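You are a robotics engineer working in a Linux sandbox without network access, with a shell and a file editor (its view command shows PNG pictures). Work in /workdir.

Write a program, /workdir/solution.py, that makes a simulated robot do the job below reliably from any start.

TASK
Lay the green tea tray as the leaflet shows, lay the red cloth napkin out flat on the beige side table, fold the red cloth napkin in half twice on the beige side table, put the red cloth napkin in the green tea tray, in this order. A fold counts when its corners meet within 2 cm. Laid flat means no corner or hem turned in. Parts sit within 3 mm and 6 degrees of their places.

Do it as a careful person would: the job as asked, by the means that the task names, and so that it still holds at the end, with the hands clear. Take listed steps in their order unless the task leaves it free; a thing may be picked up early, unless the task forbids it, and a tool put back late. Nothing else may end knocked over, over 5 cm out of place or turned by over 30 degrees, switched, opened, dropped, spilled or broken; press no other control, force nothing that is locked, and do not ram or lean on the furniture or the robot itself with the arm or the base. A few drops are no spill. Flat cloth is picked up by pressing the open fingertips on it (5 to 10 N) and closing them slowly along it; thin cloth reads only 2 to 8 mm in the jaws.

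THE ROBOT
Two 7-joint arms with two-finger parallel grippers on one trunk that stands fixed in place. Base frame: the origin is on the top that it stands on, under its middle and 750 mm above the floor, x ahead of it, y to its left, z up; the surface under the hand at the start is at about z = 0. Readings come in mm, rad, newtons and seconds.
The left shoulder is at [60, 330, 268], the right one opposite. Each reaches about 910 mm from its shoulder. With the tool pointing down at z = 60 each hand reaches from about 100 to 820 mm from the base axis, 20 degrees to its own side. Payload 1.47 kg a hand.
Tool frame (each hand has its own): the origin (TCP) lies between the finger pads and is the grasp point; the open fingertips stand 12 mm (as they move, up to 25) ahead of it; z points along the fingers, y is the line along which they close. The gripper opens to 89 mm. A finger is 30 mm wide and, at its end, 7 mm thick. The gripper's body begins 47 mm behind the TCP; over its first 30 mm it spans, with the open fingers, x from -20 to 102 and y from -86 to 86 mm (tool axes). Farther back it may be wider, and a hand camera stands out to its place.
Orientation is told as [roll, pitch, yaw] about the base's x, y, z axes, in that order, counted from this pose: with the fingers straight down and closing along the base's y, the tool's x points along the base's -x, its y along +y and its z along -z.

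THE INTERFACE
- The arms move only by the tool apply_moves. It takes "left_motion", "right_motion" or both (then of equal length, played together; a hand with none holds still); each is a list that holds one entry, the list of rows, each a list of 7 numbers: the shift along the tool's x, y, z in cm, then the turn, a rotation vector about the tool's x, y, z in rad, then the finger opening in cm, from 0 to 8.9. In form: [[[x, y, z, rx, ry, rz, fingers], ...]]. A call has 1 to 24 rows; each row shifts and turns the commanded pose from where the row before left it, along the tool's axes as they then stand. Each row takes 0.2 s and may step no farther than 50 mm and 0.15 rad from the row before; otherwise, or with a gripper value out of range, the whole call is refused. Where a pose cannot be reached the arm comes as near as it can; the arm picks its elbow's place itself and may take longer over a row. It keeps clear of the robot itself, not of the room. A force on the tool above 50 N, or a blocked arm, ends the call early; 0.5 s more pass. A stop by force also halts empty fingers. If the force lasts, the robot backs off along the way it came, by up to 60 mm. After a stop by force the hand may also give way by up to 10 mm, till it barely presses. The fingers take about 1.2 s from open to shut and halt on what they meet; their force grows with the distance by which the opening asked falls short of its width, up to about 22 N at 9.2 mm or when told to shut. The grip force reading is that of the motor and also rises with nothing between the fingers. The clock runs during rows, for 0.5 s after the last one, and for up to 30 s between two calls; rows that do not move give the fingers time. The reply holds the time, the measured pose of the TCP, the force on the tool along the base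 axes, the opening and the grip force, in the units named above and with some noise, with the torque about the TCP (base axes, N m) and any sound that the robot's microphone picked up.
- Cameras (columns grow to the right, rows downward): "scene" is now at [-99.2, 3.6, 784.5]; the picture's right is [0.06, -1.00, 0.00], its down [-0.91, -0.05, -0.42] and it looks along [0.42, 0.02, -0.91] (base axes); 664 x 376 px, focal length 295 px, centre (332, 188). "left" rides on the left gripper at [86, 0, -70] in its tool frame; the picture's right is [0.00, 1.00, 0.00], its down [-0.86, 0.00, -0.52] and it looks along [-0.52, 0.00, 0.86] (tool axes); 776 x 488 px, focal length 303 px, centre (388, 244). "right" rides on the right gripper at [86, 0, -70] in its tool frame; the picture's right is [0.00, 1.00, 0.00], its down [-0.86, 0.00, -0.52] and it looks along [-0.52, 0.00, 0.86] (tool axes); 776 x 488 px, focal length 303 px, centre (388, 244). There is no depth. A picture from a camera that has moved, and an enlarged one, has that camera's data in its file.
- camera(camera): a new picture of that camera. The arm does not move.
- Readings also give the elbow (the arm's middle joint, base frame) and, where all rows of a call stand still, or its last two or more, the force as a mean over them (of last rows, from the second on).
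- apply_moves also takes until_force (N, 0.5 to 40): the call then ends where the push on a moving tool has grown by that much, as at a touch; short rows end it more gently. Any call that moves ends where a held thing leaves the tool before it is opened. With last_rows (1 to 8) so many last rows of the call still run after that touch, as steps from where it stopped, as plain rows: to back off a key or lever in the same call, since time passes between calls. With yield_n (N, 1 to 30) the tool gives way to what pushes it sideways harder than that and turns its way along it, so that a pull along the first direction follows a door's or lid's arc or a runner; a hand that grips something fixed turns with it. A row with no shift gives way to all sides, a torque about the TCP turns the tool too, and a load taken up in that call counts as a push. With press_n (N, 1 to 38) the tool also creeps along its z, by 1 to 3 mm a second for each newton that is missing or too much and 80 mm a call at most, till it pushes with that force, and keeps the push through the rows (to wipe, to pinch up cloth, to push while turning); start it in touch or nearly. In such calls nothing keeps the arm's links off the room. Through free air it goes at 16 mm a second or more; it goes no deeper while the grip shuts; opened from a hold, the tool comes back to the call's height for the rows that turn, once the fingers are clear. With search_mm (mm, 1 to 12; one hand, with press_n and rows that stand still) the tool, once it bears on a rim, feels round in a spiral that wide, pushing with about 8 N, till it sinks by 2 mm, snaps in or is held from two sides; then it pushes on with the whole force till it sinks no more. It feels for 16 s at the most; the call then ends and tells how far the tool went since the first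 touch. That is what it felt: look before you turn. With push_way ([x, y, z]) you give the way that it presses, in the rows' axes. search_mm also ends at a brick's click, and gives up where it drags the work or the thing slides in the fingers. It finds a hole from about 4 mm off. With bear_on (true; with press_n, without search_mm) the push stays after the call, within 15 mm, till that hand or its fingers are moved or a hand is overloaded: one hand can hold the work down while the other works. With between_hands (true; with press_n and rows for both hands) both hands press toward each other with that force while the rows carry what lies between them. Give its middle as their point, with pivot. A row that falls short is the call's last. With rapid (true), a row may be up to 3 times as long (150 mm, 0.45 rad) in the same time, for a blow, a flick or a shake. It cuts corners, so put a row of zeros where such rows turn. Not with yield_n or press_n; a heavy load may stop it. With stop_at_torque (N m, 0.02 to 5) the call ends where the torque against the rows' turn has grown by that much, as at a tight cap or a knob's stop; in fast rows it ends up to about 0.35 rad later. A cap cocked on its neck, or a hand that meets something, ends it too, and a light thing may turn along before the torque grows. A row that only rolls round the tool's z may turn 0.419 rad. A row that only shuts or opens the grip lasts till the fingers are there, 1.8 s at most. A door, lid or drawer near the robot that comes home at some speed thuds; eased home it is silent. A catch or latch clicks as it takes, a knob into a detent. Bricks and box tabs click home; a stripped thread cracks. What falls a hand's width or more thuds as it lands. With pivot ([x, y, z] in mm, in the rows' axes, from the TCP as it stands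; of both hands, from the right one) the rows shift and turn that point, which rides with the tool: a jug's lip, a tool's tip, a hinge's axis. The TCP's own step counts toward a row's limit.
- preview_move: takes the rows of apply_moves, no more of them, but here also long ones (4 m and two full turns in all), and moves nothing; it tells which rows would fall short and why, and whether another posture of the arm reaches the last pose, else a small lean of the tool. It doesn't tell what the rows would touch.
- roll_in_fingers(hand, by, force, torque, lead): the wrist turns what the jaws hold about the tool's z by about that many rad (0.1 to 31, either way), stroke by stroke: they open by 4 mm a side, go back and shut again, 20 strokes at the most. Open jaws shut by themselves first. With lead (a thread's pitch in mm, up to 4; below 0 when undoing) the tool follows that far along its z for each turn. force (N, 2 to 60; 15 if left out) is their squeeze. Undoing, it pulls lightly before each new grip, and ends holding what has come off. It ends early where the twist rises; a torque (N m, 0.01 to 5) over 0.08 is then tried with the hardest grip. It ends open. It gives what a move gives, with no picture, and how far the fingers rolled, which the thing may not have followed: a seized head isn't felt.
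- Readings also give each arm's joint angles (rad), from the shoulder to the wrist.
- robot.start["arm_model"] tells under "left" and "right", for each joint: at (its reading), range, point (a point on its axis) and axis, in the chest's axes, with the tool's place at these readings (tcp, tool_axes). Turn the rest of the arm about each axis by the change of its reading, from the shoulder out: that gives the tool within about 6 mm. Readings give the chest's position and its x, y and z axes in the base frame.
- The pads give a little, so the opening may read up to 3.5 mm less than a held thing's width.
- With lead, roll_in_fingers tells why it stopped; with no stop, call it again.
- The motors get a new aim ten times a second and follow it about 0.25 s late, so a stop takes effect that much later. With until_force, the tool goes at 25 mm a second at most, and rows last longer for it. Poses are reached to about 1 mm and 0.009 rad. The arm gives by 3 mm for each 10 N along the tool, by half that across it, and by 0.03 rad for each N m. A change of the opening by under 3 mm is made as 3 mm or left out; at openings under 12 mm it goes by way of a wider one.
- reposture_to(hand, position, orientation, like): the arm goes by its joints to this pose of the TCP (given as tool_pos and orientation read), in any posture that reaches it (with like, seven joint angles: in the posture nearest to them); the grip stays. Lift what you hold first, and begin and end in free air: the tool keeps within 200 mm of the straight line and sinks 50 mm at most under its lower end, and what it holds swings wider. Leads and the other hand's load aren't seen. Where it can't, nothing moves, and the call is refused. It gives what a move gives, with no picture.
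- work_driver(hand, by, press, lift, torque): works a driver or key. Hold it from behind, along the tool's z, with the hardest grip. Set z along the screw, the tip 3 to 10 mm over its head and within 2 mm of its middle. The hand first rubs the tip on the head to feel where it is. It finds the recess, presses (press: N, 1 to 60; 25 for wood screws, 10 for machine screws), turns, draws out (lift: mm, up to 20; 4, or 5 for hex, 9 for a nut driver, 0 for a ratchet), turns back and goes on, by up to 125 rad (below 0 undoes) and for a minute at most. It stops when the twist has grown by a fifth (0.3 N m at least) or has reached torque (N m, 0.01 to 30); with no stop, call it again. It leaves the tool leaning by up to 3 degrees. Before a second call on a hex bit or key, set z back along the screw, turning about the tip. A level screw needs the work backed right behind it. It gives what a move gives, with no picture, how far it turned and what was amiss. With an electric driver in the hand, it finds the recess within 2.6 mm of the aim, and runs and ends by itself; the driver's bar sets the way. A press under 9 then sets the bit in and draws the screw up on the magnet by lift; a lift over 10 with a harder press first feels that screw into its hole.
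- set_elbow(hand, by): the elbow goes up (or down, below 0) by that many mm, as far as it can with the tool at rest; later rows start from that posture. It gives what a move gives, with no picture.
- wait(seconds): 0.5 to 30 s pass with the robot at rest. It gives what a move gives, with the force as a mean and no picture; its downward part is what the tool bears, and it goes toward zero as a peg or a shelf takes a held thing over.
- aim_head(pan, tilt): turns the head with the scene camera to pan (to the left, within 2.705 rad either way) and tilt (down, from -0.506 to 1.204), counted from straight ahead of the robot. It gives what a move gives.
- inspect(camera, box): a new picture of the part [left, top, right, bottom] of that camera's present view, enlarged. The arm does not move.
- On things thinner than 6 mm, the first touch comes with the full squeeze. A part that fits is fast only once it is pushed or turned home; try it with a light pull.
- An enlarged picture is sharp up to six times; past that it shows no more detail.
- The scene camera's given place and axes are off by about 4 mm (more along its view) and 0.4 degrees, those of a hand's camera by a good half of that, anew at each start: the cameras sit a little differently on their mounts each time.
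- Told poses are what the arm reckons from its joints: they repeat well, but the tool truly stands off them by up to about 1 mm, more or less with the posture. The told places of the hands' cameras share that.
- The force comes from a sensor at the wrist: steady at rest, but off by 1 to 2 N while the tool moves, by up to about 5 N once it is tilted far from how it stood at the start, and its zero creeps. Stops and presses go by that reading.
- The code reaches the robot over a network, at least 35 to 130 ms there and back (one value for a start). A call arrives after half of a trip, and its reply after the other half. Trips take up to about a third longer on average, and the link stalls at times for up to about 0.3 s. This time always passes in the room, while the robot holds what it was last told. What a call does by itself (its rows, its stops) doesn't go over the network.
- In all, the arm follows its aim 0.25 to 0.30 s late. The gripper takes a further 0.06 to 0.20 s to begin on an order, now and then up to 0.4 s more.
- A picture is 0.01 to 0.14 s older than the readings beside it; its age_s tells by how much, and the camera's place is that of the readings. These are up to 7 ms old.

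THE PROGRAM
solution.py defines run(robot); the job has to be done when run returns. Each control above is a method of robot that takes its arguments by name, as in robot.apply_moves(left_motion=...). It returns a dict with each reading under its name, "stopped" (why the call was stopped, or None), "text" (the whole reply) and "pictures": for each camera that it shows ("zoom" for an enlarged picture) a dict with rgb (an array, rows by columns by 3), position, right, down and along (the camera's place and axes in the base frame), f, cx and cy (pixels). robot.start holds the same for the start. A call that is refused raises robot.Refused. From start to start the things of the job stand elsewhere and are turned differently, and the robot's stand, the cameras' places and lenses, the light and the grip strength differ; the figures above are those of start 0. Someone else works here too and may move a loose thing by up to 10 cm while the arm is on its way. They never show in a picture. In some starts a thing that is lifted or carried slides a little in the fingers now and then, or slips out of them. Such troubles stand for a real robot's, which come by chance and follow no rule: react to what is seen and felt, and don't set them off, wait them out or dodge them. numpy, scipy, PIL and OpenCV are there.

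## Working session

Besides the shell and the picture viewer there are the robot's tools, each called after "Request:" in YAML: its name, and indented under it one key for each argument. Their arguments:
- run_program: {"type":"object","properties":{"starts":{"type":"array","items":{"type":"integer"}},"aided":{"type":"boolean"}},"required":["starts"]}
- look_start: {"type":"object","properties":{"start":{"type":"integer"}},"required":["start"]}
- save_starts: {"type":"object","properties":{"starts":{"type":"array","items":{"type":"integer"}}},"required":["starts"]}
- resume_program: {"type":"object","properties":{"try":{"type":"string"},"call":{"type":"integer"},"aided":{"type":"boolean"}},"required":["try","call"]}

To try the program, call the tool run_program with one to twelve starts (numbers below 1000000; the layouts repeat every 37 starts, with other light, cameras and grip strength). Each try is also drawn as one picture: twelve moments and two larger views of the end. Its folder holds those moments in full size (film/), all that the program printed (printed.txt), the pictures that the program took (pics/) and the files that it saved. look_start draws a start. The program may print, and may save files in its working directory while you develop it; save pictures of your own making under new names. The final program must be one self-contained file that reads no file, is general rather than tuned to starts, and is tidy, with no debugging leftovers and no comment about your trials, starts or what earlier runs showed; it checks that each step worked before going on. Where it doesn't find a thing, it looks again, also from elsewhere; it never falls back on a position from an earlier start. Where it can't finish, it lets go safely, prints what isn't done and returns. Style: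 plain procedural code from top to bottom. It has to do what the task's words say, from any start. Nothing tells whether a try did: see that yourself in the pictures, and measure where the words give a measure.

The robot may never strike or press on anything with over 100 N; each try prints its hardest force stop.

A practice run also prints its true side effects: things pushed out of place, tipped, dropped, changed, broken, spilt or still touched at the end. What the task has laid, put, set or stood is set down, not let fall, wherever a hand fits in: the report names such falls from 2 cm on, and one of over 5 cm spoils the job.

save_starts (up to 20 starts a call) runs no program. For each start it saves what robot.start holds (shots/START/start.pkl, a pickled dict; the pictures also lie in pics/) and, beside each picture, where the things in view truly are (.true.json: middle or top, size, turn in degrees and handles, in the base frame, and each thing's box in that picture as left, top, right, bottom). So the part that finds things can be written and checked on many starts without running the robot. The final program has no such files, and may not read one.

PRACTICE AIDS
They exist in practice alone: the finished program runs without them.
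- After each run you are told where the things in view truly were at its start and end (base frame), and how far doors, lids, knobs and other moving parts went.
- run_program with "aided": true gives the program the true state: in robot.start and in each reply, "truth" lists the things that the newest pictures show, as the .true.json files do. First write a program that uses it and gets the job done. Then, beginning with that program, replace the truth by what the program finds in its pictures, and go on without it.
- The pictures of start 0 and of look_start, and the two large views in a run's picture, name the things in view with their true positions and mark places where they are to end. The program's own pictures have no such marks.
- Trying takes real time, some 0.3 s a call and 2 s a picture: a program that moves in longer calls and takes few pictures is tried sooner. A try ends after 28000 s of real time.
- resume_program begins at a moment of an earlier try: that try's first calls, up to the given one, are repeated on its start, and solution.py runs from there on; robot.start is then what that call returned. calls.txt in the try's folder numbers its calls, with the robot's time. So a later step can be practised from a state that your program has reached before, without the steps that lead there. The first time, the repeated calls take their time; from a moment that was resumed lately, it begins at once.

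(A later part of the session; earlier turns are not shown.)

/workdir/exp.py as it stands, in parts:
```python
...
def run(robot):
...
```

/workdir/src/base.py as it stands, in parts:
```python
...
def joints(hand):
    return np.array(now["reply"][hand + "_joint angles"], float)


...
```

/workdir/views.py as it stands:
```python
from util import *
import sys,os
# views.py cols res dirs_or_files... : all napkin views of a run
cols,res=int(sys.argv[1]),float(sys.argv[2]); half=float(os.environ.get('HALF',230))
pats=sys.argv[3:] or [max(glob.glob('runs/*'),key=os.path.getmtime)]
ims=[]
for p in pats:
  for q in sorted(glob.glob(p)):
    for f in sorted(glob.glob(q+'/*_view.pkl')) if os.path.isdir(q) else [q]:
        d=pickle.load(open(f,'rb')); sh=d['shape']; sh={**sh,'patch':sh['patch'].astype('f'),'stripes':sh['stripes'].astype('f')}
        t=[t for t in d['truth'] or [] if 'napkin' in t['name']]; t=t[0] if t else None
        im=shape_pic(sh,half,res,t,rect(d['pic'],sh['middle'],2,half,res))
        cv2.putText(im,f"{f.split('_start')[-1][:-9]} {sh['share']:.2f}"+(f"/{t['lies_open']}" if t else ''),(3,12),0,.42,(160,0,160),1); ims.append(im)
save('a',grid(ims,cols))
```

```bash
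cd /workdir; cat src/tray.py
```

```text
# ---------------------------------------------------------------- the tea things

def find_table_and_tray():
    """Look round with the head; returns about where the tray is."""
    extents, tray = [], None
    for pan, tilt in ((0.0, 1.1), (0.35, 1.0), (-0.35, 1.0), (-0.6, 1.15)):
        call("aim_head", pan=pan, tilt=tilt)
        table, spot = table_and_tray(picture("scene"))
        extents += list(table or [])
        tray = spot if tray is None else tray
        if extents and tray is not None and np.ptp(extents, axis=0)[1] > 750:
            break
    if not extents or tray is None:
        raise RuntimeError("the table and the tray were not found")
    now["table"] = np.min(extents, 0), np.max(extents, 0)
    return tray


def find_row(near):
    """Find the rings with the right hand's camera, and correct that camera by views from both ends of the row."""
    views, rows = [], []
    rise("right", 170.0)
    for yaw, shift, z in ((1.3, (-20, 0), 170), (-1.3, (-20, 0), 170), (-0.9, (-100, 40), 260), (0.9, (-100, -40), 260)):
        near = rows[0][:2] if rows else near
        spot = at(near + shift, z)
        travel("right", spot, easy_yaw("right", spot, yaw))
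        pic = picture("right")
        row = find_rings(pic, near)
        if row is not None:
            views.append(remounted(pic, -now["mount"].get("right", np.zeros(6))))
            rows.append(row)
            now["row"] = row
        if len(views) >= 2:
            mount, row, misfit = calibrate(views, rows)
            note("calibrated", mount, row, misfit)
            if misfit < 0.35:
                now["mount"]["right"], now["row"] = mount, row
                break
    if not rows:
        raise RuntimeError("the tray's rings were not found")


def on_tray(xy, margin=0.0):
    """Whether points lie within the tray's outline, widened by a margin."""
    x, y, way = now["row"]
    d = np.asarray(xy)[..., :2] - [x, y]
    return (abs(d @ heading(way) + RING_AHEAD) < TRAY[0] + margin) & (abs(d @ heading(way + np.pi / 2)) < TRAY[1] + margin)


def wanted(kind):
    return [k for k, _ in SETTING].count(kind) - [p["kind"] for p in now["laid"]].count(kind)


def notice(pic):
    """Bring the list of parts that are yet to be laid up to date; returns those seen in this picture."""
    lo, hi = now["table"]
    near = pic["position"][:2]
    span = 1.6 * pic["position"][2]
    lo, hi = np.maximum([60, lo[1]], near - span), np.minimum(hi, near + span)
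    seen = [p for p in find_parts(pic, PARTS, lo, hi) if all(np.linalg.norm(p["foot"][:2] - q["foot"][:2]) > 50 for q in now["laid"])]
    seen = [p for p in seen if p["score"] > 0.6 and (p["foot"][0] < now["row"][0] + 50 or p["foot"][1] > now["row"][1] + 140)]
    for p in seen:
        if on_tray(p["foot"]):
            p["foot"] = fit_rims(pic, PARTS[p["kind"]]["rims"], at(p["foot"], TRAY_FLOOR))[0]
    unseen = [p for p in now["parts"] if all(np.linalg.norm(p["foot"] - q["foot"]) > 40 for q in seen)]
    unseen.sort(key=lambda p: -np.linalg.norm(project(pic, p["foot"]) - [pic["cx"], pic["cy"] - 60]))
    now["parts"] = [p for kind in PARTS for p in [q for q in seen + unseen if q["kind"] == kind][:wanted(kind)]]
    grid = mesh(lo, hi, 12.0, 20.0)
    values, visible = sample(pic, grid, tints(pic))
    red = grid[visible & (values[..., 1] > 0.5)][:, :2]
    hidden = [xy for xy in now["cloth"] if not sample(pic, at(xy, 20.0)[None])[1][0]]
    now["cloth"] = hidden + list(red)
    return seen


def survey(kind=None):
    """Look over the table until the parts that are still wanted, or one of the given kind, are known."""
    hi, row = now["table"][1], now["row"]
    for hand, spot, wish in (("left", (hi[0] - 300, hi[1] - 210, 370), 0.0), ("left", (hi[0] - 300, hi[1] - 420, 370), 0.0),
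                             ("left", (hi[0] - 330, hi[1] - 300, 370), -1.6), ("left", (hi[0] - 330, hi[1] - 300, 370), 1.6),
                             ("right", (row[0] - 110, row[1] + 250, 330), 1.2), ("right", (row[0] - 110, row[1], 300), 1.2)):
        take_turn(hand)
        rise(hand, HOVER)
        travel(hand, np.array(spot), easy_yaw(hand, spot, wish), grip=OPEN)
        notice(picture(hand))
        kinds = [p["kind"] for p in now["parts"]]
        if kind in kinds or all(kinds.count(k) == wanted(k) for k in PARTS):
            return True
    return False


def holds(hand, kind):
    return abs(width(hand) - PARTS[kind]["width"]) < 5


def take(hand, kind, foot, yaw, gap, lift=22.0):
    """From above a part: go down round it, grip it and lift it a little. Returns where its foot is in the tool's axes."""
    shape = PARTS[kind]
    z = foot[2] + shape["tips"] + tips_ahead(shape["width"])
    move({hand: [{"p": at(foot, position(hand)[2]), "yaw": yaw, "grip": gap}, {"p": at(foot, foot[2] + shape["height"] + 32)}]})
    blocked = go(hand, p=at(foot, z), step=5, options={"until_force": 6.0})["stopped"]
    if not blocked:
        offset = attitude(hand).T @ (foot - position(hand))
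        go(hand, grip=shape["width"] + 3.0)
        go(hand, grip=max(shape["width"] - 12.0, 0.0))
        if holds(hand, kind):
            go(hand, p=position(hand) + [0, 0, lift], step=12)
        if holds(hand, kind):
            return offset * [1, 0, 1]
    note("take failed", blocked, width(hand))
    let_go(hand, gap)
    return None


def let_go(hand, gap):
    go(hand, grip=gap)
    p = position(hand)
    move({hand: [{"p": p + [0, 0, 20], "step": 10}, {"p": at(p, max(HOVER, p[2] + 60))}]})


def pick(hand, part):
    """Pick up a part after looking again from right above it. Returns its foot in the tool's axes, or None.

    Close to a wall the hand leans away from it, and only moves the part into the open.
    """
    kind, things = part["kind"], obstacles(but=part)
    gap = min(PARTS[kind]["width"] + 22.0, OPEN)
    grasp = part["foot"] + [0, 0, PARTS[kind]["tips"] + tips_ahead(gap)]
    take_turn(hand)
    tilt, yaw = 0.0, roomy_yaw(hand, grasp, gap, things)
    if room(grasp, yaw, gap, things[things[:, 3] > 500]) < 18:
        tilt, yaw = max((tilt, yaw), (0.3, roomy_yaw(hand, grasp, gap, things, 0.3)), key=lambda c: room(grasp, c[1], gap, things, c[0]) + 10 * c[0])
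    rise(hand, HOVER)
    travel(hand, at(grasp, HOVER), yaw, then=[{"p": grasp}], lean=lean_to(yaw, -tilt), grip=OPEN)
    seen = [p for p in notice(picture(hand)) if p["kind"] == kind and np.linalg.norm(p["foot"] - part["foot"]) < 15]
    now["parts"] = [p for p in now["parts"] if p is not part and not any(p is q for q in seen)]
    if not seen:
        return None
    check(kind, seen[0]["foot"], (tilt, room(at(seen[0]["foot"], grasp[2]), yaw, gap, obstacles(), tilt)))
    offset = take(hand, kind, seen[0]["foot"], yaw, gap)
    if offset is None:
        notice(picture(hand))
    elif tilt:
        return move_off_wall(hand, kind, offset, gap)
    return offset


def move_off_wall(hand, kind, offset, gap):
    """Stand a held part down again a little way from the wall, without turning the hand."""
    foot, yaw, things = at(position(hand) + attitude(hand) @ offset, 0.0), yaw_and_lean(hand)[0], obstacles()
    grasp = position(hand) - [0, 0, 22]

    def merit(shift):
        free = min(room(grasp + k * shift, yaw, gap, things[things[:, 3] < 500], 0.3) for k in (0.5, 1.0))
        alone = (np.linalg.norm(things[:, :2] - (foot + shift)[:2], axis=1) - things[:, 2]).min()
        return min(free, 12) + min(alone, 55) + min(*(now["table"][1] - (foot + shift)[:2]), 110) - 0.05 * np.linalg.norm(shift)

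    shift = max((s for s in mesh((-100, -90), (1, 91), 10.0, 0.0).reshape(-1, 3) if turnable(hand, grasp + s, yaw, 0.25)), key=merit)
    go(hand, p=position(hand) + shift, step=20)
    if holds(hand, kind) and set_down(hand, kind, offset, foot + shift) is not None:
        now["parts"].append({"kind": kind, "foot": foot + shift, "score": 1.0})
        return let_go(hand, gap)
    look_for_lost(hand)


def carry(hand, kind, offset, xy, yaw, height):
    """Carry a part to a point, no higher than the things along the way ask for. Returns whether it is still held."""
    here, things = position(hand), obstacles()
    things = things[things[:, 3] < 100]
    line = np.vstack([np.linspace(a, b, 20) for a, b in pairs([s[:2] for s in plan(hand, route(hand, at(xy, here[2]), yaw))])])
    near = np.linalg.norm(things[:, None, :2] - line, axis=-1).min(1) - things[:, 2]
    under = max(np.max(things[near < 75, 3], initial=0.0), np.max(things[near < 140, 3], initial=0.0) - offset[2] - 42)
    z = max(under + 18, height) + offset[2]
    go(hand, p=at(here, z), step=25)
    if holds(hand, kind):
        travel(hand, at(xy, z), yaw)
    return holds(hand, kind)


def set_down(hand, kind, offset, foot):
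    """Lower a held part until it stands at foot. Returns how far above that it met something (None: it is gone)."""
    p = foot - attitude(hand) @ offset
    go(hand, p=p + [0, 0, 4], step=4, options={"until_force": 4.0})
    if not now["reply"]["stopped"]:
        go(hand, p=p - [0, 0, 6], step=1.0, options={"until_force": 3.0})
    return position(hand)[2] - p[2] if holds(hand, kind) else None


def look_for_lost(hand):
    """After a part has left the fingers: look at where it was."""
    note("LOST", position(hand))
    go(hand, p=at(position(hand), HOVER + 60), grip=OPEN)
    notice(keep("lost%d" % now["reply"]["clock"], picture(hand)))


def stand_aside(hand, kind, offset):
    """Stand a held part on a free spot that both hands reach."""
    things, row = obstacles(), now["row"]
    best = np.array([390.0, max(row[1] + 280, -60.0)])
    spots = mesh(best - [90, 50], best + [110, 130], 20.0, 0.0).reshape(-1, 3)
    spots = [s for s in spots if max(reach(h, s) for h in HANDS) < REACH - 30]
    spot = max(spots, key=lambda s: min((np.linalg.norm(things[:, :2] - s[:2], axis=1) - things[:, 2]).min(), 140) - 0.05 * np.linalg.norm(s[:2] - best))
    yaw = roomy_yaw(hand, at(spot, offset[2]), OPEN, things)
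    if carry(hand, kind, offset, spot[:2], yaw, 22.0 if hand == "left" else 38.0):
        go(hand, p=at(spot, offset[2] + 18), step=20)
        if set_down(hand, kind, offset, spot) is not None:
            now["parts"].append({"kind": kind, "foot": spot, "score": 1.0})
            return let_go(hand, min(PARTS[kind]["width"] + 22.0, OPEN))
    look_for_lost(hand)


def fetch(kind):
    """Get a part of this kind into the right hand; returns its foot in the tool's axes."""
    for _ in range(10):
        part = min((p for p in now["parts"] if p["kind"] == kind), key=lambda p: reach("right", p["foot"]), default=None)
        if part is None:
            if not survey(kind):
                raise RuntimeError(f"no upright {kind} was found")
            continue
        hand = "right" if part["foot"][1] < now["row"][1] + 470 and reach("right", part["foot"]) < REACH else "left"
        offset = pick(hand, part)
        if offset is not None and hand == "right":
            return offset
        if offset is not None:
            stand_aside("left", kind, offset)
    raise RuntimeError(f"the {kind} could not be picked up")


def ring_yaw(ring):
    """The fingers close across the row, and the camera is on the side away from the pot."""
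    return now["row"][2] + (np.pi / 2 if ring == 0 else -np.pi / 2)


def seat(kind, ring):
    """Where a part's foot belongs: on its ring, or between that and the middle of the part under it."""
    under = [p["off"] for p in now["laid"] if p["ring"] == ring and p["kind"] == PARTS[kind].get("on")]
    return ring_feet(now["row"])[ring] + at(0.7 * under[0] if under else (0, 0), PARTS[kind]["seat"])


def seat_held(kind, foot, offset):
    """From above its place, set the right hand's part down there; if it does not go home, stand it aside."""
    top = foot - attitude("right") @ offset + [0, 0, PARTS[kind]["sink"] + 5]
    move({"right": [{"p": at(top, position("right")[2]), "step": 30}, {"p": top, "step": 15}]})
    high = set_down("right", kind, offset, foot) if holds("right", kind) else None
    note("set down", kind, high, force("right"))
    if high is None:
        look_for_lost("right")
    elif high > (2.2 if "on" in PARTS[kind] else 9.0):
        go("right", p=top + [0, 0, 10], step=10)
        stand_aside("right", kind, offset + [0, 0, 2])
    else:
        let_go("right", PARTS[kind]["width"] + 7.0)
        return True
    return False


def place(kind, ring, offset):
    """Carry the right hand's part to its place, if the tray still lies as it did. Returns whether it was let go there."""
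    front = ring_feet(now["row"])[ring][:2] - 100 * heading(now["row"][2])
    if not carry("right", kind, offset, front, ring_yaw(ring), 40.0):
        look_for_lost("right")
        return False
    pic = picture("right")
    fits = [(*fit_rims(pic, RING, foot), foot) for foot in ring_feet(now["row"])]
    note("front", [(seen[:2] - foot[:2], round(share, 2)) for seen, share, foot in fits])
    if not any(share > 0.35 and np.linalg.norm(seen - foot) < 3 for seen, share, foot in fits):
        stand_aside("right", kind, offset)
        look_at_tray_again()
        return False
    rise("right", seat(kind, ring)[2] + PARTS[kind]["sink"] + 15 + offset[2])
    return seat_held(kind, seat(kind, ring), offset)


def look_at_tray_again():
    park("right")
    find_row(find_table_and_tray() + RING_AHEAD * heading(0.0))
    for part in now["laid"]:
        part["foot"] = at(ring_feet(now["row"])[part["ring"]], part["foot"][2])


def sight(kind, ring):
    """From above a ring: the foot of the part on it, and how far that is off the ring's middle; None if it is not there."""
    for _ in range(2):
        foot, yaw = seat(kind, ring), ring_yaw(ring)
        travel("right", at(foot - 45 * tool(yaw)[:, 0], HOVER + 15), yaw)
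        pic = keep("sight%d" % now["reply"]["clock"], picture("right"))
        middle, share = fit_rims(pic, RING, ring_feet(now["row"])[ring])
        if share > 0.3:
            seen = find_near(pic, kind, foot, 22.0)
            note("sight", kind, (middle - ring_feet(now["row"])[ring])[:2], share, seen if seen is None else (seen - middle)[:2])
            check(kind, ring_feet(now["row"])[ring], "vs ring")
            now["row"][:2] += (middle - ring_feet(now["row"])[ring])[:2]
            return None if seen is None else (seen, (seen - middle)[:2])
        look_at_tray_again()
    return None


def true_up(kind, ring):
    """Measure a part against its ring, and take and set it again while it is off. Returns how far off it stays."""
    for allowed in (1.6, 1.8, 2.1, 2.6):
        seen = sight(kind, ring)
        if seen is None:
            notice(picture("right"))
            return None
        foot, off = seen
        if np.linalg.norm(off) < allowed:
            return off
        offset = take("right", kind, foot, ring_yaw(ring), PARTS[kind]["width"] + 9.0, PARTS[kind]["sink"] + 5)
        if offset is not None and not seat_held(kind, seat(kind, ring), offset):
            return None
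    raise RuntimeError(f"the {kind} does not sit on its place")


def lay(kind, ring):
    for _ in range(6):
        off = true_up(kind, ring) if place(kind, ring, fetch(kind)) else None
        if off is not None:
            return now["laid"].append({"kind": kind, "ring": ring, "foot": seat(kind, ring), "off": off})
    raise RuntimeError(f"the {kind} could not be set on its place")


def lay_tray():
    for hand in HANDS:
        straighten(hand)
    find_row(find_table_and_tray() + RING_AHEAD * heading(0.0))
    survey()
    for kind, ring in SETTING:
        lay(kind, ring)
```

```bash
cd /workdir; grep -v "elbow" runs/069_start25/log.txt | cut -c1-220 | head -70; echo; grep -v "elbow" runs/069_start27/log.txt | cut -c1-220 | head -60
```

```text
16 calibrated [ 0.16  0.42 -1.72  0.    0.    0.  ] [ 479.25 -285.03   -0.  ] 0.23
25   true pot [530.36 262.18   0.  ] err [-0.64  3.18] [0.0, 48.0] tilt 0 (0.0, np.float64(27.183513637357414))
49   true pot [378.41   0.46   0.  ] err [-0.59 -0.54] [0.0, 48.0] tilt 0 (0.0, np.float64(100.0))
59 front [(array([ 0.04, -0.25]), np.float64(0.6)), (array([ 0.09, -0.23]), np.float64(0.99)), (array([ 0.14, -0.18]), np.float64(0.72))]
64 set down pot 0.5 [0.3 0.4 0. ]
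68 sight pot [0.3  0.11] 0.65 [-0.87 -0.21]
68   true pot [ 479.25 -285.03    4.  ] err [ 0.25 -0.03] [4.0, 52.0] tilt 0 vs ring
72   true lid [582.49 348.32   0.  ] err [-0.51  4.32] [0.0, 30.0] tilt 0 (0.0, np.float64(29.265406591370507))
95   true lid [378.83   0.64   0.  ] err [-0.17 -0.36] [0.0, 30.0] tilt 0 (0.0, np.float64(100.0))
105 front [(array([-0.37,  0.02]), np.float64(0.62)), (array([-0.24, -0.04]), np.float64(0.72)), (array([-0.2 ,  0.07]), np.float64(0.78))]
110 set down lid 0.4 [-0.2 -0.3  0.4]
113 sight lid [-0.4   0.06] 0.62 [-0.92  0.05]
113   true lid [ 479.55 -284.92    4.  ] err [ 0.55 -0.92] [45.0, 75.0] tilt 0 vs ring
117   true holder [426.95 421.15   0.  ] err [-3.05  2.15] [0.0, 15.0] tilt 0 (0.0, np.float64(21.338069509611955))
142   true holder [380.01   1.69   0.  ] err [-0.99 -0.31] [0.0, 15.0] tilt 0 (0.0, np.float64(100.0))
160 front [(array([ 0.05, -0.32]), np.float64(0.92)), (array([-0.01, -0.45]), np.float64(0.43)), (array([ 0.33, -0.13]), np.float64(0.22))]
165 set down holder 0.1 [-0.6 -0.1  0.4]
168 sight holder [0.35 0.09] 0.88 [-0.46 -1.61]
168   true holder [ 479.1  -363.76    4.  ] err [0.1  0.24] [4.0, 19.0] tilt 0 vs ring
178 set down holder -0.1 [-0.6 -0.1  0.5]
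182 sight holder [-0.1  -0.11] 0.83 [-0.01 -0.43]
182   true holder [ 479.45 -363.67    4.  ] err [-0.55 -0.67] [4.0, 19.0] tilt 0 vs ring
192   true holder [437.3  570.33   0.  ] err [-1.7  -1.67] [0.0, 15.0] tilt 0 (0.3, np.float64(25.249011742911364))
208   true holder [425.09 530.61   0.  ] err [-2.91 -1.39] [0.0, 15.0] tilt 0 (0.0, np.float64(34.348377840172645))
234   true holder [382.12   4.73   0.  ] err [ 0.12 -0.27] [0.0, 15.0] tilt 0 (0.0, np.float64(80.38670272041641))
246 front [(array([-0.15,  0.73]), np.float64(0.19)), (array([-0.19,  0.22]), np.float64(0.44)), (array([-0.01,  0.17]), np.float64(0.99))]
248 STOP apply_moves stopped in row 6 (right hand): the held thing left the tool; the commanded pose is now the measured one
248 set down holder None [-0.9  0.4 -0.1]
248 LOST [ 479.2 -206.8   50.8]
251   true holder [ 489.28 -207.75    4.  ] err [-0.72 -0.75] [4.0, 19.0] tilt 0 (0.0, np.float64(-11.628042653421728))
258 take failed None 50.8
272   true holder [ 495.06 -212.32    4.  ] err [-0.94 -1.32] [4.0, 19.0] tilt 0 (0.0, np.float64(-10.151282972368975))
278 take failed None 50.8
284   true holder [ 493.11 -208.91    4.  ] err [-0.89 -0.91] [4.0, 19.0] tilt 0 (0.0, np.float64(-11.080588024470273))
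289 take failed None 49.9
296   true holder [ 491.86 -206.17    4.  ] err [-0.14 -1.17] [4.0, 19.0] tilt 0 (0.0, np.float64(-10.180382001739325))
301 take failed None 49.9
307   true holder [ 486.03 -199.62    4.  ] err [-0.97 -0.62] [4.0, 19.0] tilt 0 (0.0, np.float64(-7.421657191786842))
314 take failed None 51.6
320   true holder [ 491.73 -200.87    4.  ] err [-0.27 -0.87] [4.0, 19.0] tilt 0 (0.0, np.float64(-8.444865952449932))
326 take failed None 50.5
332   true holder [ 490.1  -197.23    4.  ] err [-0.9  -1.23] [4.0, 19.0] tilt 0 (0.0, np.float64(-9.935496150966962))
337 take failed None 50.8
343   true holder [ 487.58 -193.72    4.  ] err [-0.42 -0.72] [4.0, 19.0] tilt 0 (0.0, np.float64(-10.600145905920748))
349 take failed None 49.6
356   true holder [ 485.3  -193.27    4.  ] err [ 0.3  -1.27] [4.0, 19.0] tilt 0 (0.0, np.float64(-9.16197690020504))
361 take failed None 49.6
368   true holder [ 484.08 -190.89    4.  ] err [ 0.08 -0.89] [4.0, 19.0] tilt 0 (0.0, np.float64(-9.595954845397017))
373 take failed None 49.3
377 END 8.6

17 calibrated [ 1.11  0.72  1.04 -0.    0.01  0.  ] [ 479.12 -233.75    0.  ] 0.13
27   true pot [475.25 308.1    0.  ] err [2.25 1.1 ] [0.0, 48.0] tilt 0 (0.0, np.float64(37.85576566531773))
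55   true pot [378.53  56.85   0.  ] err [-0.47 -0.15] [0.0, 48.0] tilt 0 (0.0, np.float64(100.0))
67 front [(array([0.61, 4.07]), np.float64(0.24)), (array([-3.07,  1.02]), np.float64(0.28)), (array([3.15, 2.09]), np.float64(0.19))]
91 calibrated [ 1.12  0.75  1.06 -0.    0.01  0.  ] [ 464.35 -388.49   -0.03] 0.12
95   true pot [379.59  55.98   0.  ] err [-0.41 -0.02] [0.0, 48.0] tilt 0 (0.0, np.float64(100.0))
106 front [(array([-0.29,  0.38]), np.float64(0.65)), (array([-0.13,  0.28]), np.float64(1.0)), (array([-0.06,  0.23]), np.float64(0.73))]
112 set down pot 0.61 [-0.1  0.2  0.4]
116 sight pot [ 0.04 -0.27] 0.64 [-0.28  0.02]
116   true pot [ 464.35 -388.49    4.  ] err [-0.65  0.51] [4.0, 52.0] tilt 0 vs ring
119   true lid [430.66 398.17   0.  ] err [0.66 1.17] [0.0, 30.0] tilt 0 (0.0, np.float64(78.81448216851598))
126 take failed None 4.8
131   true lid [461.13 335.49   0.  ] err [1.13 0.49] [0.0, 30.0] tilt 0 (0.0, np.float64(100.0))
157   true lid [378.66 -69.13   0.  ] err [-0.34  0.87] [0.0, 30.0] tilt 0 (0.0, np.float64(100.0))
170 front [(array([-0.16,  0.39]), np.float64(0.78)), (array([-0.05,  0.34]), np.float64(0.7)), (array([0.02, 0.39]), np.float64(0.77))]
175 set down lid 0.01 [ 0.2 -0.2  0.4]
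179 sight lid [-0.02  0.06] 0.6 [-1.22 -0.02]
179   true lid [ 464.39 -388.75    4.  ] err [0.39 0.25] [45.0, 75.0] tilt 0 vs ring
182   true holder [614.4  374.11   0.  ] err [1.4  1.11] [0.0, 15.0] tilt 0 (0.0, np.float64(38.44465005134839))
207   true holder [378.43 -68.48   0.  ] err [-0.57  0.52] [0.0, 15.0] tilt 0 (0.0, np.float64(100.0))
225 front [(array([-0.48,  0.37]), np.float64(1.0)), (array([-0.51,  0.44]), np.float64(0.46)), (array([-0.46,  0.56]), np.float64(0.25))]
231 set down holder 0.4 [ 0.  -0.1  0.4]
235 sight holder [-0.33  0.12] 0.88 [-0.32 -0.81]
235   true holder [ 461.7  -467.55    4.  ] err [0.7  0.45] [4.0, 19.0] tilt 0 vs ring
239   true holder [410.77 495.79   0.  ] err [1.77 0.79] [0.0, 15.0] tilt 0 (0.0, np.float64(64.35356323282029))
266   true holder [377.69 -69.61   0.  ] err [-1.31 -0.61] [0.0, 15.0] tilt 0 (0.0, np.float64(67.26772410247102))
278 front [(array([0.19, 0.85]), np.float64(0.24)), (array([0.13, 0.17]), np.float64(0.44)), (array([0.2 , 0.19]), np.float64(1.0))]
283 set down holder 0.4 [ 0.  -0.3  0.7]
287 sight holder [ 0.57 -0.06] 0.96 [-0.59  0.56]
287   true holder [ 466.71 -309.72    4.  ] err [-0.29  0.28] [4.0, 19.0] tilt 0 vs ring
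294   true beaker [564.4  545.01   0.  ] err [0.4  1.01] [0.0, 76.0] tilt 0 (0.0, np.float64(49.979581472633754))
320   true beaker [378.72 -69.42   0.  ] err [-0.28 -0.42] [0.0, 76.0] tilt 0 (0.0, np.float64(100.0))
338 front [(array([-0.8 ,  0.18]), np.float64(0.67)), (array([-0.72,  0.35]), np.float64(0.68)), (array([ 0.78, -3.97]), np.float64(0.24))]
344 set down beaker 0.2 [ 0.1 -0.2  0.5]
348 sight beaker [-0.59 -0.18] 0.53 [-0.39 -0.7 ]
348   true beaker [ 461.94 -467.49    4.  ] err [-0.06  1.51] [9.0, 85.0] tilt 0 vs ring
353   true beaker [685.61 519.55   0.  ] err [1.61 0.55] [0.0, 76.0] tilt 0 (0.3, np.float64(18.56836936399334))
367   true beaker [633.98 517.63   0.  ] err [0.98 1.63] [0.0, 76.0] tilt 0 (0.0, np.float64(47.39340718761603))
394   true beaker [375.55 -68.91   0.  ] err [-0.45  0.09] [0.0, 76.0] tilt 0 (0.0, np.float64(78.35723802040404))
406 front [(array([-0.84,  2.36]), np.float64(0.15)), (array([0.06, 0.61]), np.float64(0.49)), (array([0.21, 0.51]), np.float64(0.71))]
412 set down beaker 0.3 [ 0.1 -0.1  0.7]
415 sight beaker [0.55 0.18] 0.49 [-1.32  1.58]
415   true beaker [ 466.69 -309.97    4.  ] err [ 0.69 -0.97] [9.0, 85.0] tilt 0 vs ring
426 set down beaker 0.4 [ 0.3 -0.1  0.2]
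430 sight beaker [-0.3  -0.21] 0.51 [0.44 0.39]
430   true beaker [ 467.23 -309.79    4.  ] err [-0.77  0.21] [9.0, 85.0] tilt 0 vs ring
430 TRAY DONE 9.4
445   == view open 0.15 top 79.0 [[279, 445, 1], [301, 337, 1], [320, 410, 24], [174, 473, 1]] sides [110, 78, 160, 108] diag [58, 186]
445   saw 0.14 [209.46  96.21] 0.71 0 [([157, 499], 88, 0.1), ([301, 342], 101, 0.4), ([235, 354], 125, 0.2), ([314, 405], 125, 0.3), ([232, 503], 131, 0.1)]
445 lane [ 360.   -128.85] -1.72 (470.0, 440) free 63.97 lies 24.93
447 HANG left own 1 side 1 mode 90 clean False ridge in tool -1 way -1.72
459 pinch {'left': (2.1, 28.1, 34.0)}
468   == hung [[32, 34, 264], [13, 33, 56], [31, 36, 23], [-30, -82, 255]]
471   == shaken [[54, 6, 265], [20, 28, 61], [58, 18, 9], [28, -19, 314]]
478   == landed open 0.33 top 41.0 [[390, 33, 18], [339, -120, 1], [366, -168, 3], [481, 79, 1]] sides [162, 55, 272, 103] diag [202, 244]
485   == view open 0.35 top 40.0 [[392, 30, 18], [334, -126, 1], [371, -172, 2], [481, 79, 1]] sides [167, 59, 274, 103] diag [203, 252]
485   saw 0.32 [295.35 149.98] 0.72 0 [([389, -173], 98, 0.1), ([341, -155], 114, 0.2), ([337, 83], 117, 0.1), ([489, 66], 123, 0.2)]
485 lane [ 360.   -128.85] -1.72 (470.0, 440) free 63.97 lies 24.93
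491 HANG left own 3 side 1 mode 90 clean False ridge in tool -1 way -1.72
504 pinch {'left': (3.1, 8.5, 34.0)}
```

```bash
cd /workdir; ls runs/069_start25 runs/069_start25/film runs/069_start25/pics | head -80; python3 - <<'E'
import json
for l in open('runs/069_start25/joints.txt'):
    r=json.loads(l)
    if 244<r[1]<262: print(r[0],r[1],r[8],r[9],r[12],r[13])
E
```

```text
runs/069_start25:
calls.txt
film
film.png
joints.txt
log.txt
lost248.pkl
pics
printed.txt
sight113.pkl
sight168.pkl
sight181.pkl
sight67.pkl
solution.py

runs/069_start25/film:
00_0s.png
01_21s.png
02_38s.png
03_62s.png
04_84s.png
05_111s.png
06_130s.png
07_167s.png
08_211s.png
09_262s.png
10_307s.png
11_377s.png

runs/069_start25/pics:
000_left.json
000_left.png
000_right.json
000_right.png
000_scene.json
000_scene.png
002_scene.json
002_scene.png
006_right.json
006_right.png
010_right.json
010_right.png
015_left.json
015_left.png
017_left.json
017_left.png
036_right.json
036_right.png
046_right.json
046_right.png
055_right.json
055_right.png
058_left.json
058_left.png
077_right.json
077_right.png
087_right.json
087_right.png
095_right.json
095_right.png
099_left.json
099_left.png
117_right.json
117_right.png
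129_right.json
129_right.png
137_right.json
137_right.png
150_right.json
150_right.png
155_left.json
155_left.png
168_left.json
168_left.png
185_right.json
185_right.png
194_right.json
194_right.png
198_right.json
198_right.png
apply_moves 245.8 [379.1, -205.5, 70.1] [0.003, 0.002, -1.569] [-0.6, 0.1, 0.0] 58.3
apply_moves 247.5 [479.2, -206.8, 50.8] [0.0, 0.0, -1.571] [-0.9, 0.4, -0.1] 48.1
apply_moves 248.9 [478.7, -206.7, 199.8] [-0.002, 0.002, -1.572] [-0.9, -0.1, -0.1] 88.7
apply_moves 251.1 [490.4, -207.7, 140.0] [-0.002, 0.0, -2.14] [-0.8, -0.1, 0.1] 88.7
apply_moves 252.8 [489.0, -207.6, 51.2] [-0.004, 0.0, -2.138] [-0.8, -0.3, 0.2] 82.1
apply_moves 254.3 [489.5, -207.8, 34.7] [0.002, 0.0, -2.14] [-1.4, -0.5, 2.8] 82.1
apply_moves 255.7 [493.7, -209.4, 39.1] [0.019, 0.005, -2.145] [1.2, -3.2, 8.8] 64.7
apply_moves 257.6 [494.4, -208.9, 41.8] [0.019, 0.012, -2.147] [-0.2, -3.2, 13.5] 50.8
apply_moves 259.8 [493.2, -208.8, 42.4] [0.018, 0.012, -2.147] [-0.7, 0.0, -0.1] 81.5
apply_moves 261.2 [491.4, -208.2, 130.8] [0.005, 0.005, -2.147] [-0.7, -0.1, -0.2] 81.2
```

```bash
cd /workdir; python3 - <<'E'
import json
for l in open('runs/069_start27/joints.txt'):
    r=json.loads(l)
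    if 10<r[1]<70: print(r[0],r[1],'L',r[2],'R',r[8],r[9],r[11],r[12],r[13])
E
ls runs/069_start27/film; head -c 1500 runs/069_start27/printed.txt
```

```text
apply_moves 15.7 L [354.9, 509.9, 348.4] R [458.0, -236.4, 169.0] [0.0, -0.004, -1.7] [79.9, -346.0, 564.7] [0.0, -0.1, 0.0] 88.8
apply_moves 16.9 L [354.9, 509.9, 348.4] R [461.5, -236.2, 168.8] [-0.007, -0.004, -1.292] [84.0, -343.0, 564.0] [0.0, -0.2, -0.1] 88.8
reposture_to 19.1 L [354.9, 509.9, 348.4] R [461.6, -235.9, 168.9] [-0.007, -0.004, -1.295] [78.0, -319.9, 565.1] [0.0, -0.2, 0.0] 88.8
apply_moves 21.2 L [354.9, 509.8, 348.4] R [330.0, -470.9, 319.1] [0.0, 0.007, -1.989] [-62.0, -303.9, 537.8] [0.3, -0.5, -0.2] 88.8
apply_moves 23.3 L [449.9, 470.6, 370.2] R [330.8, -470.6, 319.2] [0.0, 0.0, -1.986] [-61.0, -304.0, 539.1] [0.3, -0.1, -0.1] 88.8
apply_moves 27.0 L [476.0, 309.4, 140.0] R [330.8, -470.6, 319.2] [0.0, 0.0, -1.986] [-61.0, -304.0, 539.1] [0.2, -0.1, -0.1] 88.8
apply_moves 28.8 L [473.8, 308.3, 80.0] R [330.8, -470.6, 319.2] [0.0, 0.0, -1.986] [-61.0, -304.0, 539.1] [0.2, -0.1, 0.0] 88.8
apply_moves 31.1 L [476.2, 307.9, 41.9] R [330.8, -470.6, 319.2] [0.0, 0.0, -1.986] [-61.0, -304.0, 539.1] [0.3, -0.2, 0.0] 88.8
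apply_moves 32.4 L [476.2, 307.9, 42.0] R [330.8, -470.6, 319.2] [0.0, 0.0, -1.986] [-61.0, -304.0, 539.1] [0.2, -0.1, 0.0] 88.8
apply_moves 33.6 L [476.2, 307.7, 42.1] R [330.8, -470.6, 319.2] [0.0, 0.0, -1.986] [-61.0, -304.0, 539.1] [0.2, -0.1, 0.0] 88.8
apply_moves 34.6 L [475.8, 307.9, 63.4] R [330.8, -470.6, 319.2] [0.0, 0.0, -1.986] [-61.0, -304.0, 539.1] [0.3, -0.1, 0.1] 88.8
apply_moves 35.9 L [476.4, 307.9, 90.8] R [330.8, -470.6, 319.2] [0.0, 0.0, -1.986] [-61.0, -304.0, 539.1] [0.2, 0.0, -0.1] 88.8
apply_moves 37.8 L [380.2, 56.0, 89.2] R [330.8, -470.6, 319.3] [0.0, -0.002, -1.986] [-61.0, -304.0, 539.1] [0.1, -0.2, -0.1] 88.8
apply_moves 39.7 L [380.6, 55.9, 59.6] R [330.8, -470.6, 319.2] [0.0, 0.0, -1.986] [-61.0, -304.0, 539.1] [0.1, 0.0, -0.1] 88.8
apply_moves 41.1 L [380.7, 55.9, 46.2] R [330.8, -470.6, 319.2] [0.0, 0.0, -1.986] [-61.0, -304.0, 539.1] [0.2, -0.1, -0.1] 88.8
apply_moves 43.1 L [380.9, 54.9, 42.1] R [330.8, -470.6, 319.2] [0.0, 0.0, -1.986] [-61.0, -304.0, 539.1] [0.2, 0.0, 0.0] 88.8
apply_moves 44.4 L [381.0, 54.9, 42.1] R [330.8, -470.6, 319.2] [0.0, 0.0, -1.986] [-61.0, -304.0, 539.1] [0.1, -0.1, -0.1] 88.8
apply_moves 45.8 L [380.9, 55.3, 139.7] R [330.8, -470.6, 319.2] [-0.002, 0.0, -1.986] [-61.0, -304.0, 539.1] [0.2, -0.1, -0.1] 88.8
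reposture_to 47.6 L [381.2, 55.1, 139.9] R [330.8, -470.6, 319.2] [0.0, 0.0, -1.986] [-61.0, -304.0, 539.1] [0.1, -0.1, -0.1] 88.8
apply_moves 50.5 L [399.8, 491.1, 319.4] R [330.8, -470.6, 319.2] [0.0, 0.0, -1.986] [-61.0, -304.0, 539.1] [0.2, -0.1, -0.2] 88.8
apply_moves 54.6 L [400.0, 490.4, 319.4] R [379.9, 55.2, 140.1] [-0.002, -0.002, -0.642] [155.0, -262.9, 541.9] [0.2, -0.1, -0.1] 88.8
apply_moves 56.9 L [400.0, 490.5, 319.4] R [378.6, 57.7, 79.9] [-0.004, -0.002, -0.642] [182.9, -248.9, 526.9] [0.3, -0.1, 0.0] 76.0
apply_moves 60.0 L [400.0, 490.5, 319.4] R [377.8, 58.1, 42.1] [-0.004, -0.002, -0.642] [200.1, -237.9, 514.0] [0.1, -0.1, 0.1] 76.0
apply_moves 61.2 L [400.0, 490.5, 319.5] R [377.8, 58.1, 42.0] [-0.004, -0.002, -0.642] [200.1, -237.9, 514.0] [0.0, 0.0, 0.2] 56.7
apply_moves 62.7 L [400.0, 490.5, 319.5] R [377.9, 58.1, 42.1] [-0.004, -0.002, -0.642] [200.1, -237.9, 514.0] [0.0, -0.1, 0.5] 54.0
apply_moves 63.8 L [400.0, 490.5, 319.4] R [377.8, 57.4, 64.7] [-0.004, -0.002, -0.642] [189.9, -245.1, 522.1] [-0.4, -0.9, -0.4] 54.4
apply_moves 64.6 L [400.0, 490.5, 319.4] R [377.9, 57.6, 81.2] [-0.004, -0.002, -0.642] [182.0, -250.0, 527.2] [0.1, 0.0, -1.5] 52.1
apply_moves 66.7 L [400.0, 490.4, 319.4] R [379.2, -233.7, 81.4] [0.002, 0.002, -1.571] [55.0, -318.0, 565.0] [-0.1, 1.0, -1.7] 52.1
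apply_moves 67.7 L [400.0, 490.5, 319.5] R [379.5, -233.8, 80.7] [0.002, 0.0, -1.567] [55.0, -318.0, 565.0] [0.2, 0.2, -1.1] 52.1
apply_moves 69.8 L [399.9, 490.5, 319.5] R [381.0, 56.4, 80.4] [0.0, 0.011, -0.944] [183.0, -250.9, 527.1] [0.1, -0.4, -1.2] 52.1
00_0s.png
01_43s.png
02_90s.png
03_147s.png
04_235s.png
05_375s.png
06_471s.png
07_525s.png
08_611s.png
09_659s.png
10_719s.png
11_765s.png
```

```bash
cd /workdir; cat exp.py; cat mock.py; cat t19.py
```

```text
LIMIT = 28


def hung(name, hand):
    keep(tag(name), picture("scene"))
    t = truth("napkin")
    if t:
        note("  ==", name, ((np.array(t[0]["own_corners"]) - position(hand)) @ attitude(hand)).astype(int).tolist())


def try_hang(shape, last, mode, rng, first):
    c = np.array(truth("napkin")[0]["own_corners"])
    tips = tips_of(shape)
    for t in tips:
        d = np.linalg.norm(c[:, :2] - t["p"], axis=1) + c[:, 2] * 0.3
        t["own"] = int(d.argmin()) if d.min() < 18 else None
    if first:
        tips = [t for t in tips if t["own"] == 1] or tips
    else:
        tips = [t for t in tips if max(slack(h, pinch_point(t)) for h in HANDS) > 0]
    tip = max(tips, key=lambda t: (t["own"] is not None) + t["square"] - 0.7 * (t["own"] == last))
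    side = int(rng.choice([-1, 1]))
    clean = tip["square"] > 0.55 and not first
    point = lambda t: hem_point(t, side) if clean else in_frame(t["p"], t["way"] - side * np.pi / 4, 12.0, side * 27.0)
    p = point(tip)
    if first == 2 and (slack("left", p) < 0 or rng.random() < 0.3):
        note("DRAW", tip["p"], slack("left", p))
        draw_in(tip["p"] + 22 * heading(tip["way"]))
        return "drawn"
    hand = "left" if slack("left", p) > min(slack("right", p), 0) else "right"
    lane = find_lane({hand: 0}, 0.0, HANG, -np.pi / 2 if hand == "left" else np.pi / 2, 1.5, (420, 120), work_spot())
    end, way, path = lane
    ridge = tip["way"] - side * np.pi / 4
    turn = wrap(way + np.pi - tip["way"] - side * np.radians(mode))
    yaw = either_way(hand, p, ridge, turn, [end - path[0][0] * heading(way), end])
    gap = 44.0 if clean else 34.0
    take_turn(hand)
    closer = hover(hand, p, yaw, gap)
    own = tip["own"]
    tip = same_tip(closer, tip) or tip
    p, holds = point(tip), {hand: (0, yaw + turn - way, 0.0)}
    note("HANG", hand, "own", own, "side", side, "mode", mode, "clean", clean, "ridge in tool", round(np.cos(ridge - yaw)), "way", way)
    if pinch({hand: p}, gap, 8.0 if clean else 22.0)[0] < 1.2 and pinch({hand: p + 5 * heading(tip["way"])}, gap + 8, 22.0)[0] < 1.2:
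        leave([hand], way, 40.0, 0.0)
        return own
    if not bear(holds, lifting(p, way - turn, 0.0, lane, 0.0), 45.0):
        give_up_hold([hand])
        return own
    hung("hung", hand)
    if first or rng.random() < 0.4:
        shake(hand, 7.0 * heading(way + np.pi / 2))
        hung("shaken", hand)
    bear(holds, landing(lane, 0.0), 32.0)
    film("landed")
    if abs(mode) < 60:
        unpinch([hand], gap)
    else:
        leave([hand], way, 30.0, 25.0)
    now["napkin"] = end - 190 * heading(way)
    return own


def run(robot):
    begin(robot)
    rng = np.random.default_rng(int(abs(position("left")[0] * 10)))
    try:
        lay_tray()
        note("TRAY DONE", round((time.time() - T0) / 60, 1))
        now["napkin"] = np.mean(now["cloth"], 0) if now["cloth"] else work_spot()
        now["cloth"], now["folds"] = [], []
        shape, last = view_napkin(), None
        last = try_hang(shape, None, int(rng.choice([0, 90, -90, 180])), rng, 2)
        if last == "drawn":
            last = try_hang(view_napkin(), None, int(rng.choice([0, 90, -90, 180])), rng, 1)
        for mode in rng.permutation([90, -90, 135, -135, 180, 45]):
            shape = view_napkin()
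            time_check()
            last = try_hang(shape, last, int(mode), rng, 0)
        view_napkin()
    except Exception as e:
        import traceback
        print("FAILED", traceback.format_exc() if not isinstance(e, RuntimeError) else e)
    note("END", round((time.time() - T0) / 60, 1))
import sys, pickle, glob, os, numpy as np
os.makedirs('/tmp/mock', exist_ok=True)
src = open('/workdir/solution.py').read()
G = {}
exec(compile(src, 'solution.py', 'exec'), G)
globals().update({k: v for k, v in G.items() if not k.startswith('__')})
import re
if 'ARM' not in G: exec(re.search(r'^ARM = .*$', open('/workdir/src/dev.py').read(), re.M).group(0))
class Mock:
    class Refused(Exception): pass
    def __init__(s, layers=1.9):
        s.q = {h: np.array(ARM[h]['at']) for h in HANDS}; s.w = {h: 89.0 for h in HANDS}; s.t = 0; s.layers = layers; s.log = []
        now.update(arm=ARM, chest=np.array([0, 0, 268.]))
        s.pose = {h: skeleton(h, s.q[h])[2:] for h in HANDS}
        s.start = s.reply()
    def reply(s, stopped=None):
        r = {'clock': s.t, 'stopped': stopped, 'text': ''}
        for h in HANDS:
            p, A = s.pose[h]
            r.update({h + '_tool_pos': list(p), h + '_orientation': list(Rotation.from_matrix(A @ DOWN).as_euler('xyz')), h + '_gripper_width': max(s.w[h], s.layers), h + '_grip_force': 22.0,
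                      h + '_wrist_force': [0, 0, 0], h + '_joint angles': list(s.q[h]), h + '_elbow': list(skeleton(h, s.q[h])[0][3])})
        return r
    def apply_moves(s, left_motion=None, right_motion=None, until_force=None, press_n=None):
        ms = {h: m[0] for h, m in (('left', left_motion), ('right', right_motion)) if m}
        for k in range(len(next(iter(ms.values())))):
            for h, rows in ms.items():
                row = np.array(rows[k]); p, A = s.pose[h]
                assert np.linalg.norm(row[:3]) <= 5.001 and np.linalg.norm(row[3:6]) <= 0.1501 and 0 <= row[6] <= 8.9001, row
                p, A = p + A @ row[:3] * 10, A @ rot(row[3:6]); p[2] = max(p[2], 25.0)
                for _ in range(3): s.q[h] = follow(h, s.q[h], p, A)
                s.pose[h] = p, A; s.w[h] = row[6] * 10
            s.t += 0.2; s.log.append({h: (s.q[h].copy(), s.pose[h][0].copy(), s.w[h]) for h in HANDS})
            if until_force == 2.5 and k == 1: break
        s.t += 0.5
        return s.reply()
    def reposture_to(s, hand, position, orientation, like=None):
        s.q[hand] = np.array(like); s.pose[hand] = np.array(position), Rotation.from_euler('xyz', orientation).as_matrix() @ DOWN; s.t += 1.3
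        return s.reply()
def setup(tray, layers=1.9):
    m = Mock(layers)
    now.update(robot=m, reply=m.start, grip={h: OPEN for h in HANDS}, parts=[], cloth=[], folds=[])
    now['table'] = np.array([tray[0] - 415.0, tray[1] - 260]), np.array([tray[0] + 362.0, tray[1] + 915])
    now['row'] = np.array([tray[0] + 107.5, tray[1], 0.0])
    now['laid'] = []
    now['laid'] = [{'kind': k, 'ring': r, 'foot': seat(k, r), 'off': np.zeros(2)} for k, r in SETTING]
    for h, p in (('right', [330, -470, 320.]), ('left', [400, 200, 400.])):
        go(h, p=at(position(h), 300.)); travel(h, np.array(p), azimuth(h, p) + np.pi)
    m.log.clear(); m.t = 0
    return m
for n in ('keep', 'film', 'leaves', 'saw', 'note'): G[n] = lambda *a, **k: None
G['picture'] = lambda c: None
def use(shape):
    def hover(hand, xy, yaw, gap):
        rise(hand, 110.0); travel(hand, at(xy, 120.0), yaw, then=[{'p': at(xy, 27.0)}], grip=gap); return shape
    G['hover'] = hover
def load_shape(f):
    sh = pickle.load(open(f, 'rb'))['shape']; return {**sh, 'patch': sh['patch'].astype('f'), 'stripes': sh['stripes'].astype('f')}
exec(re.search(r'def balls.*?(?=def lean_to)', open('/workdir/kin2.py').read(), re.S).group(0))
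def audit(m):
    gap = wall = lim = 1e9
    for s in m.log[::2]:
        a, b = balls('left', s['left'][0], s['left'][2]), balls('right', s['right'][0], s['right'][2])
        gap = min(gap, (np.linalg.norm(a[:, None, :3] - b[None, :, :3], axis=-1) - a[:, None, 3] - b[None, :, 3]).min())
        pts, piv, _, _ = skeleton('left', s['left'][0]); wall = min(wall, now['table'][1][1] - (pts[3][1] + 78 * piv[3][1] + 48))
        for h in HANDS:
            r = np.array(ARM[h]['range']); lim = min(lim, (s[h][0] - r[:, 0]).min(), (r[:, 1] - s[h][0]).min())
    return f'arms {gap:.0f} wall {wall:.0f} joint {lim:.2f} t {m.t:.0f}'
os.chdir('/tmp/mock')
exec(open('/workdir/mock.py').read())
Mock.apply_moves0=Mock.apply_moves
def am(s,push_way=None,rapid=False,**k):
    if rapid: return s.reply()
    return s.apply_moves0(**k)
Mock.apply_moves=am
for tray,xy in (((322,-234),(243,342)),((322,-234),(206,353)),((322,-184),(232,418)),((372,-434),(300,220))):
    m=setup(tray); now['napkin']=np.array(xy)+[0,100.]
    draw_in(np.array(xy,float)); print(position('left'),audit(m), [np.round(min(s['left'][0][3] for s in m.log),2),np.round(max(s['left'][0][3] for s in m.log),2)])
```

```bash
cd /workdir; python3 - <<'E'
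import glob,subprocess
fs=[sorted(glob.glob(d+'/*_view.pkl'))[k] for k in (0,1) for d in sorted(glob.glob('runs/069_start*')) if len(glob.glob(d+'/*_view.pkl'))>1]
import os
os.environ['HALF']='230'
subprocess.run(['python3','views.py','6','1.5']+fs)
E
```

```text
(no output)
```

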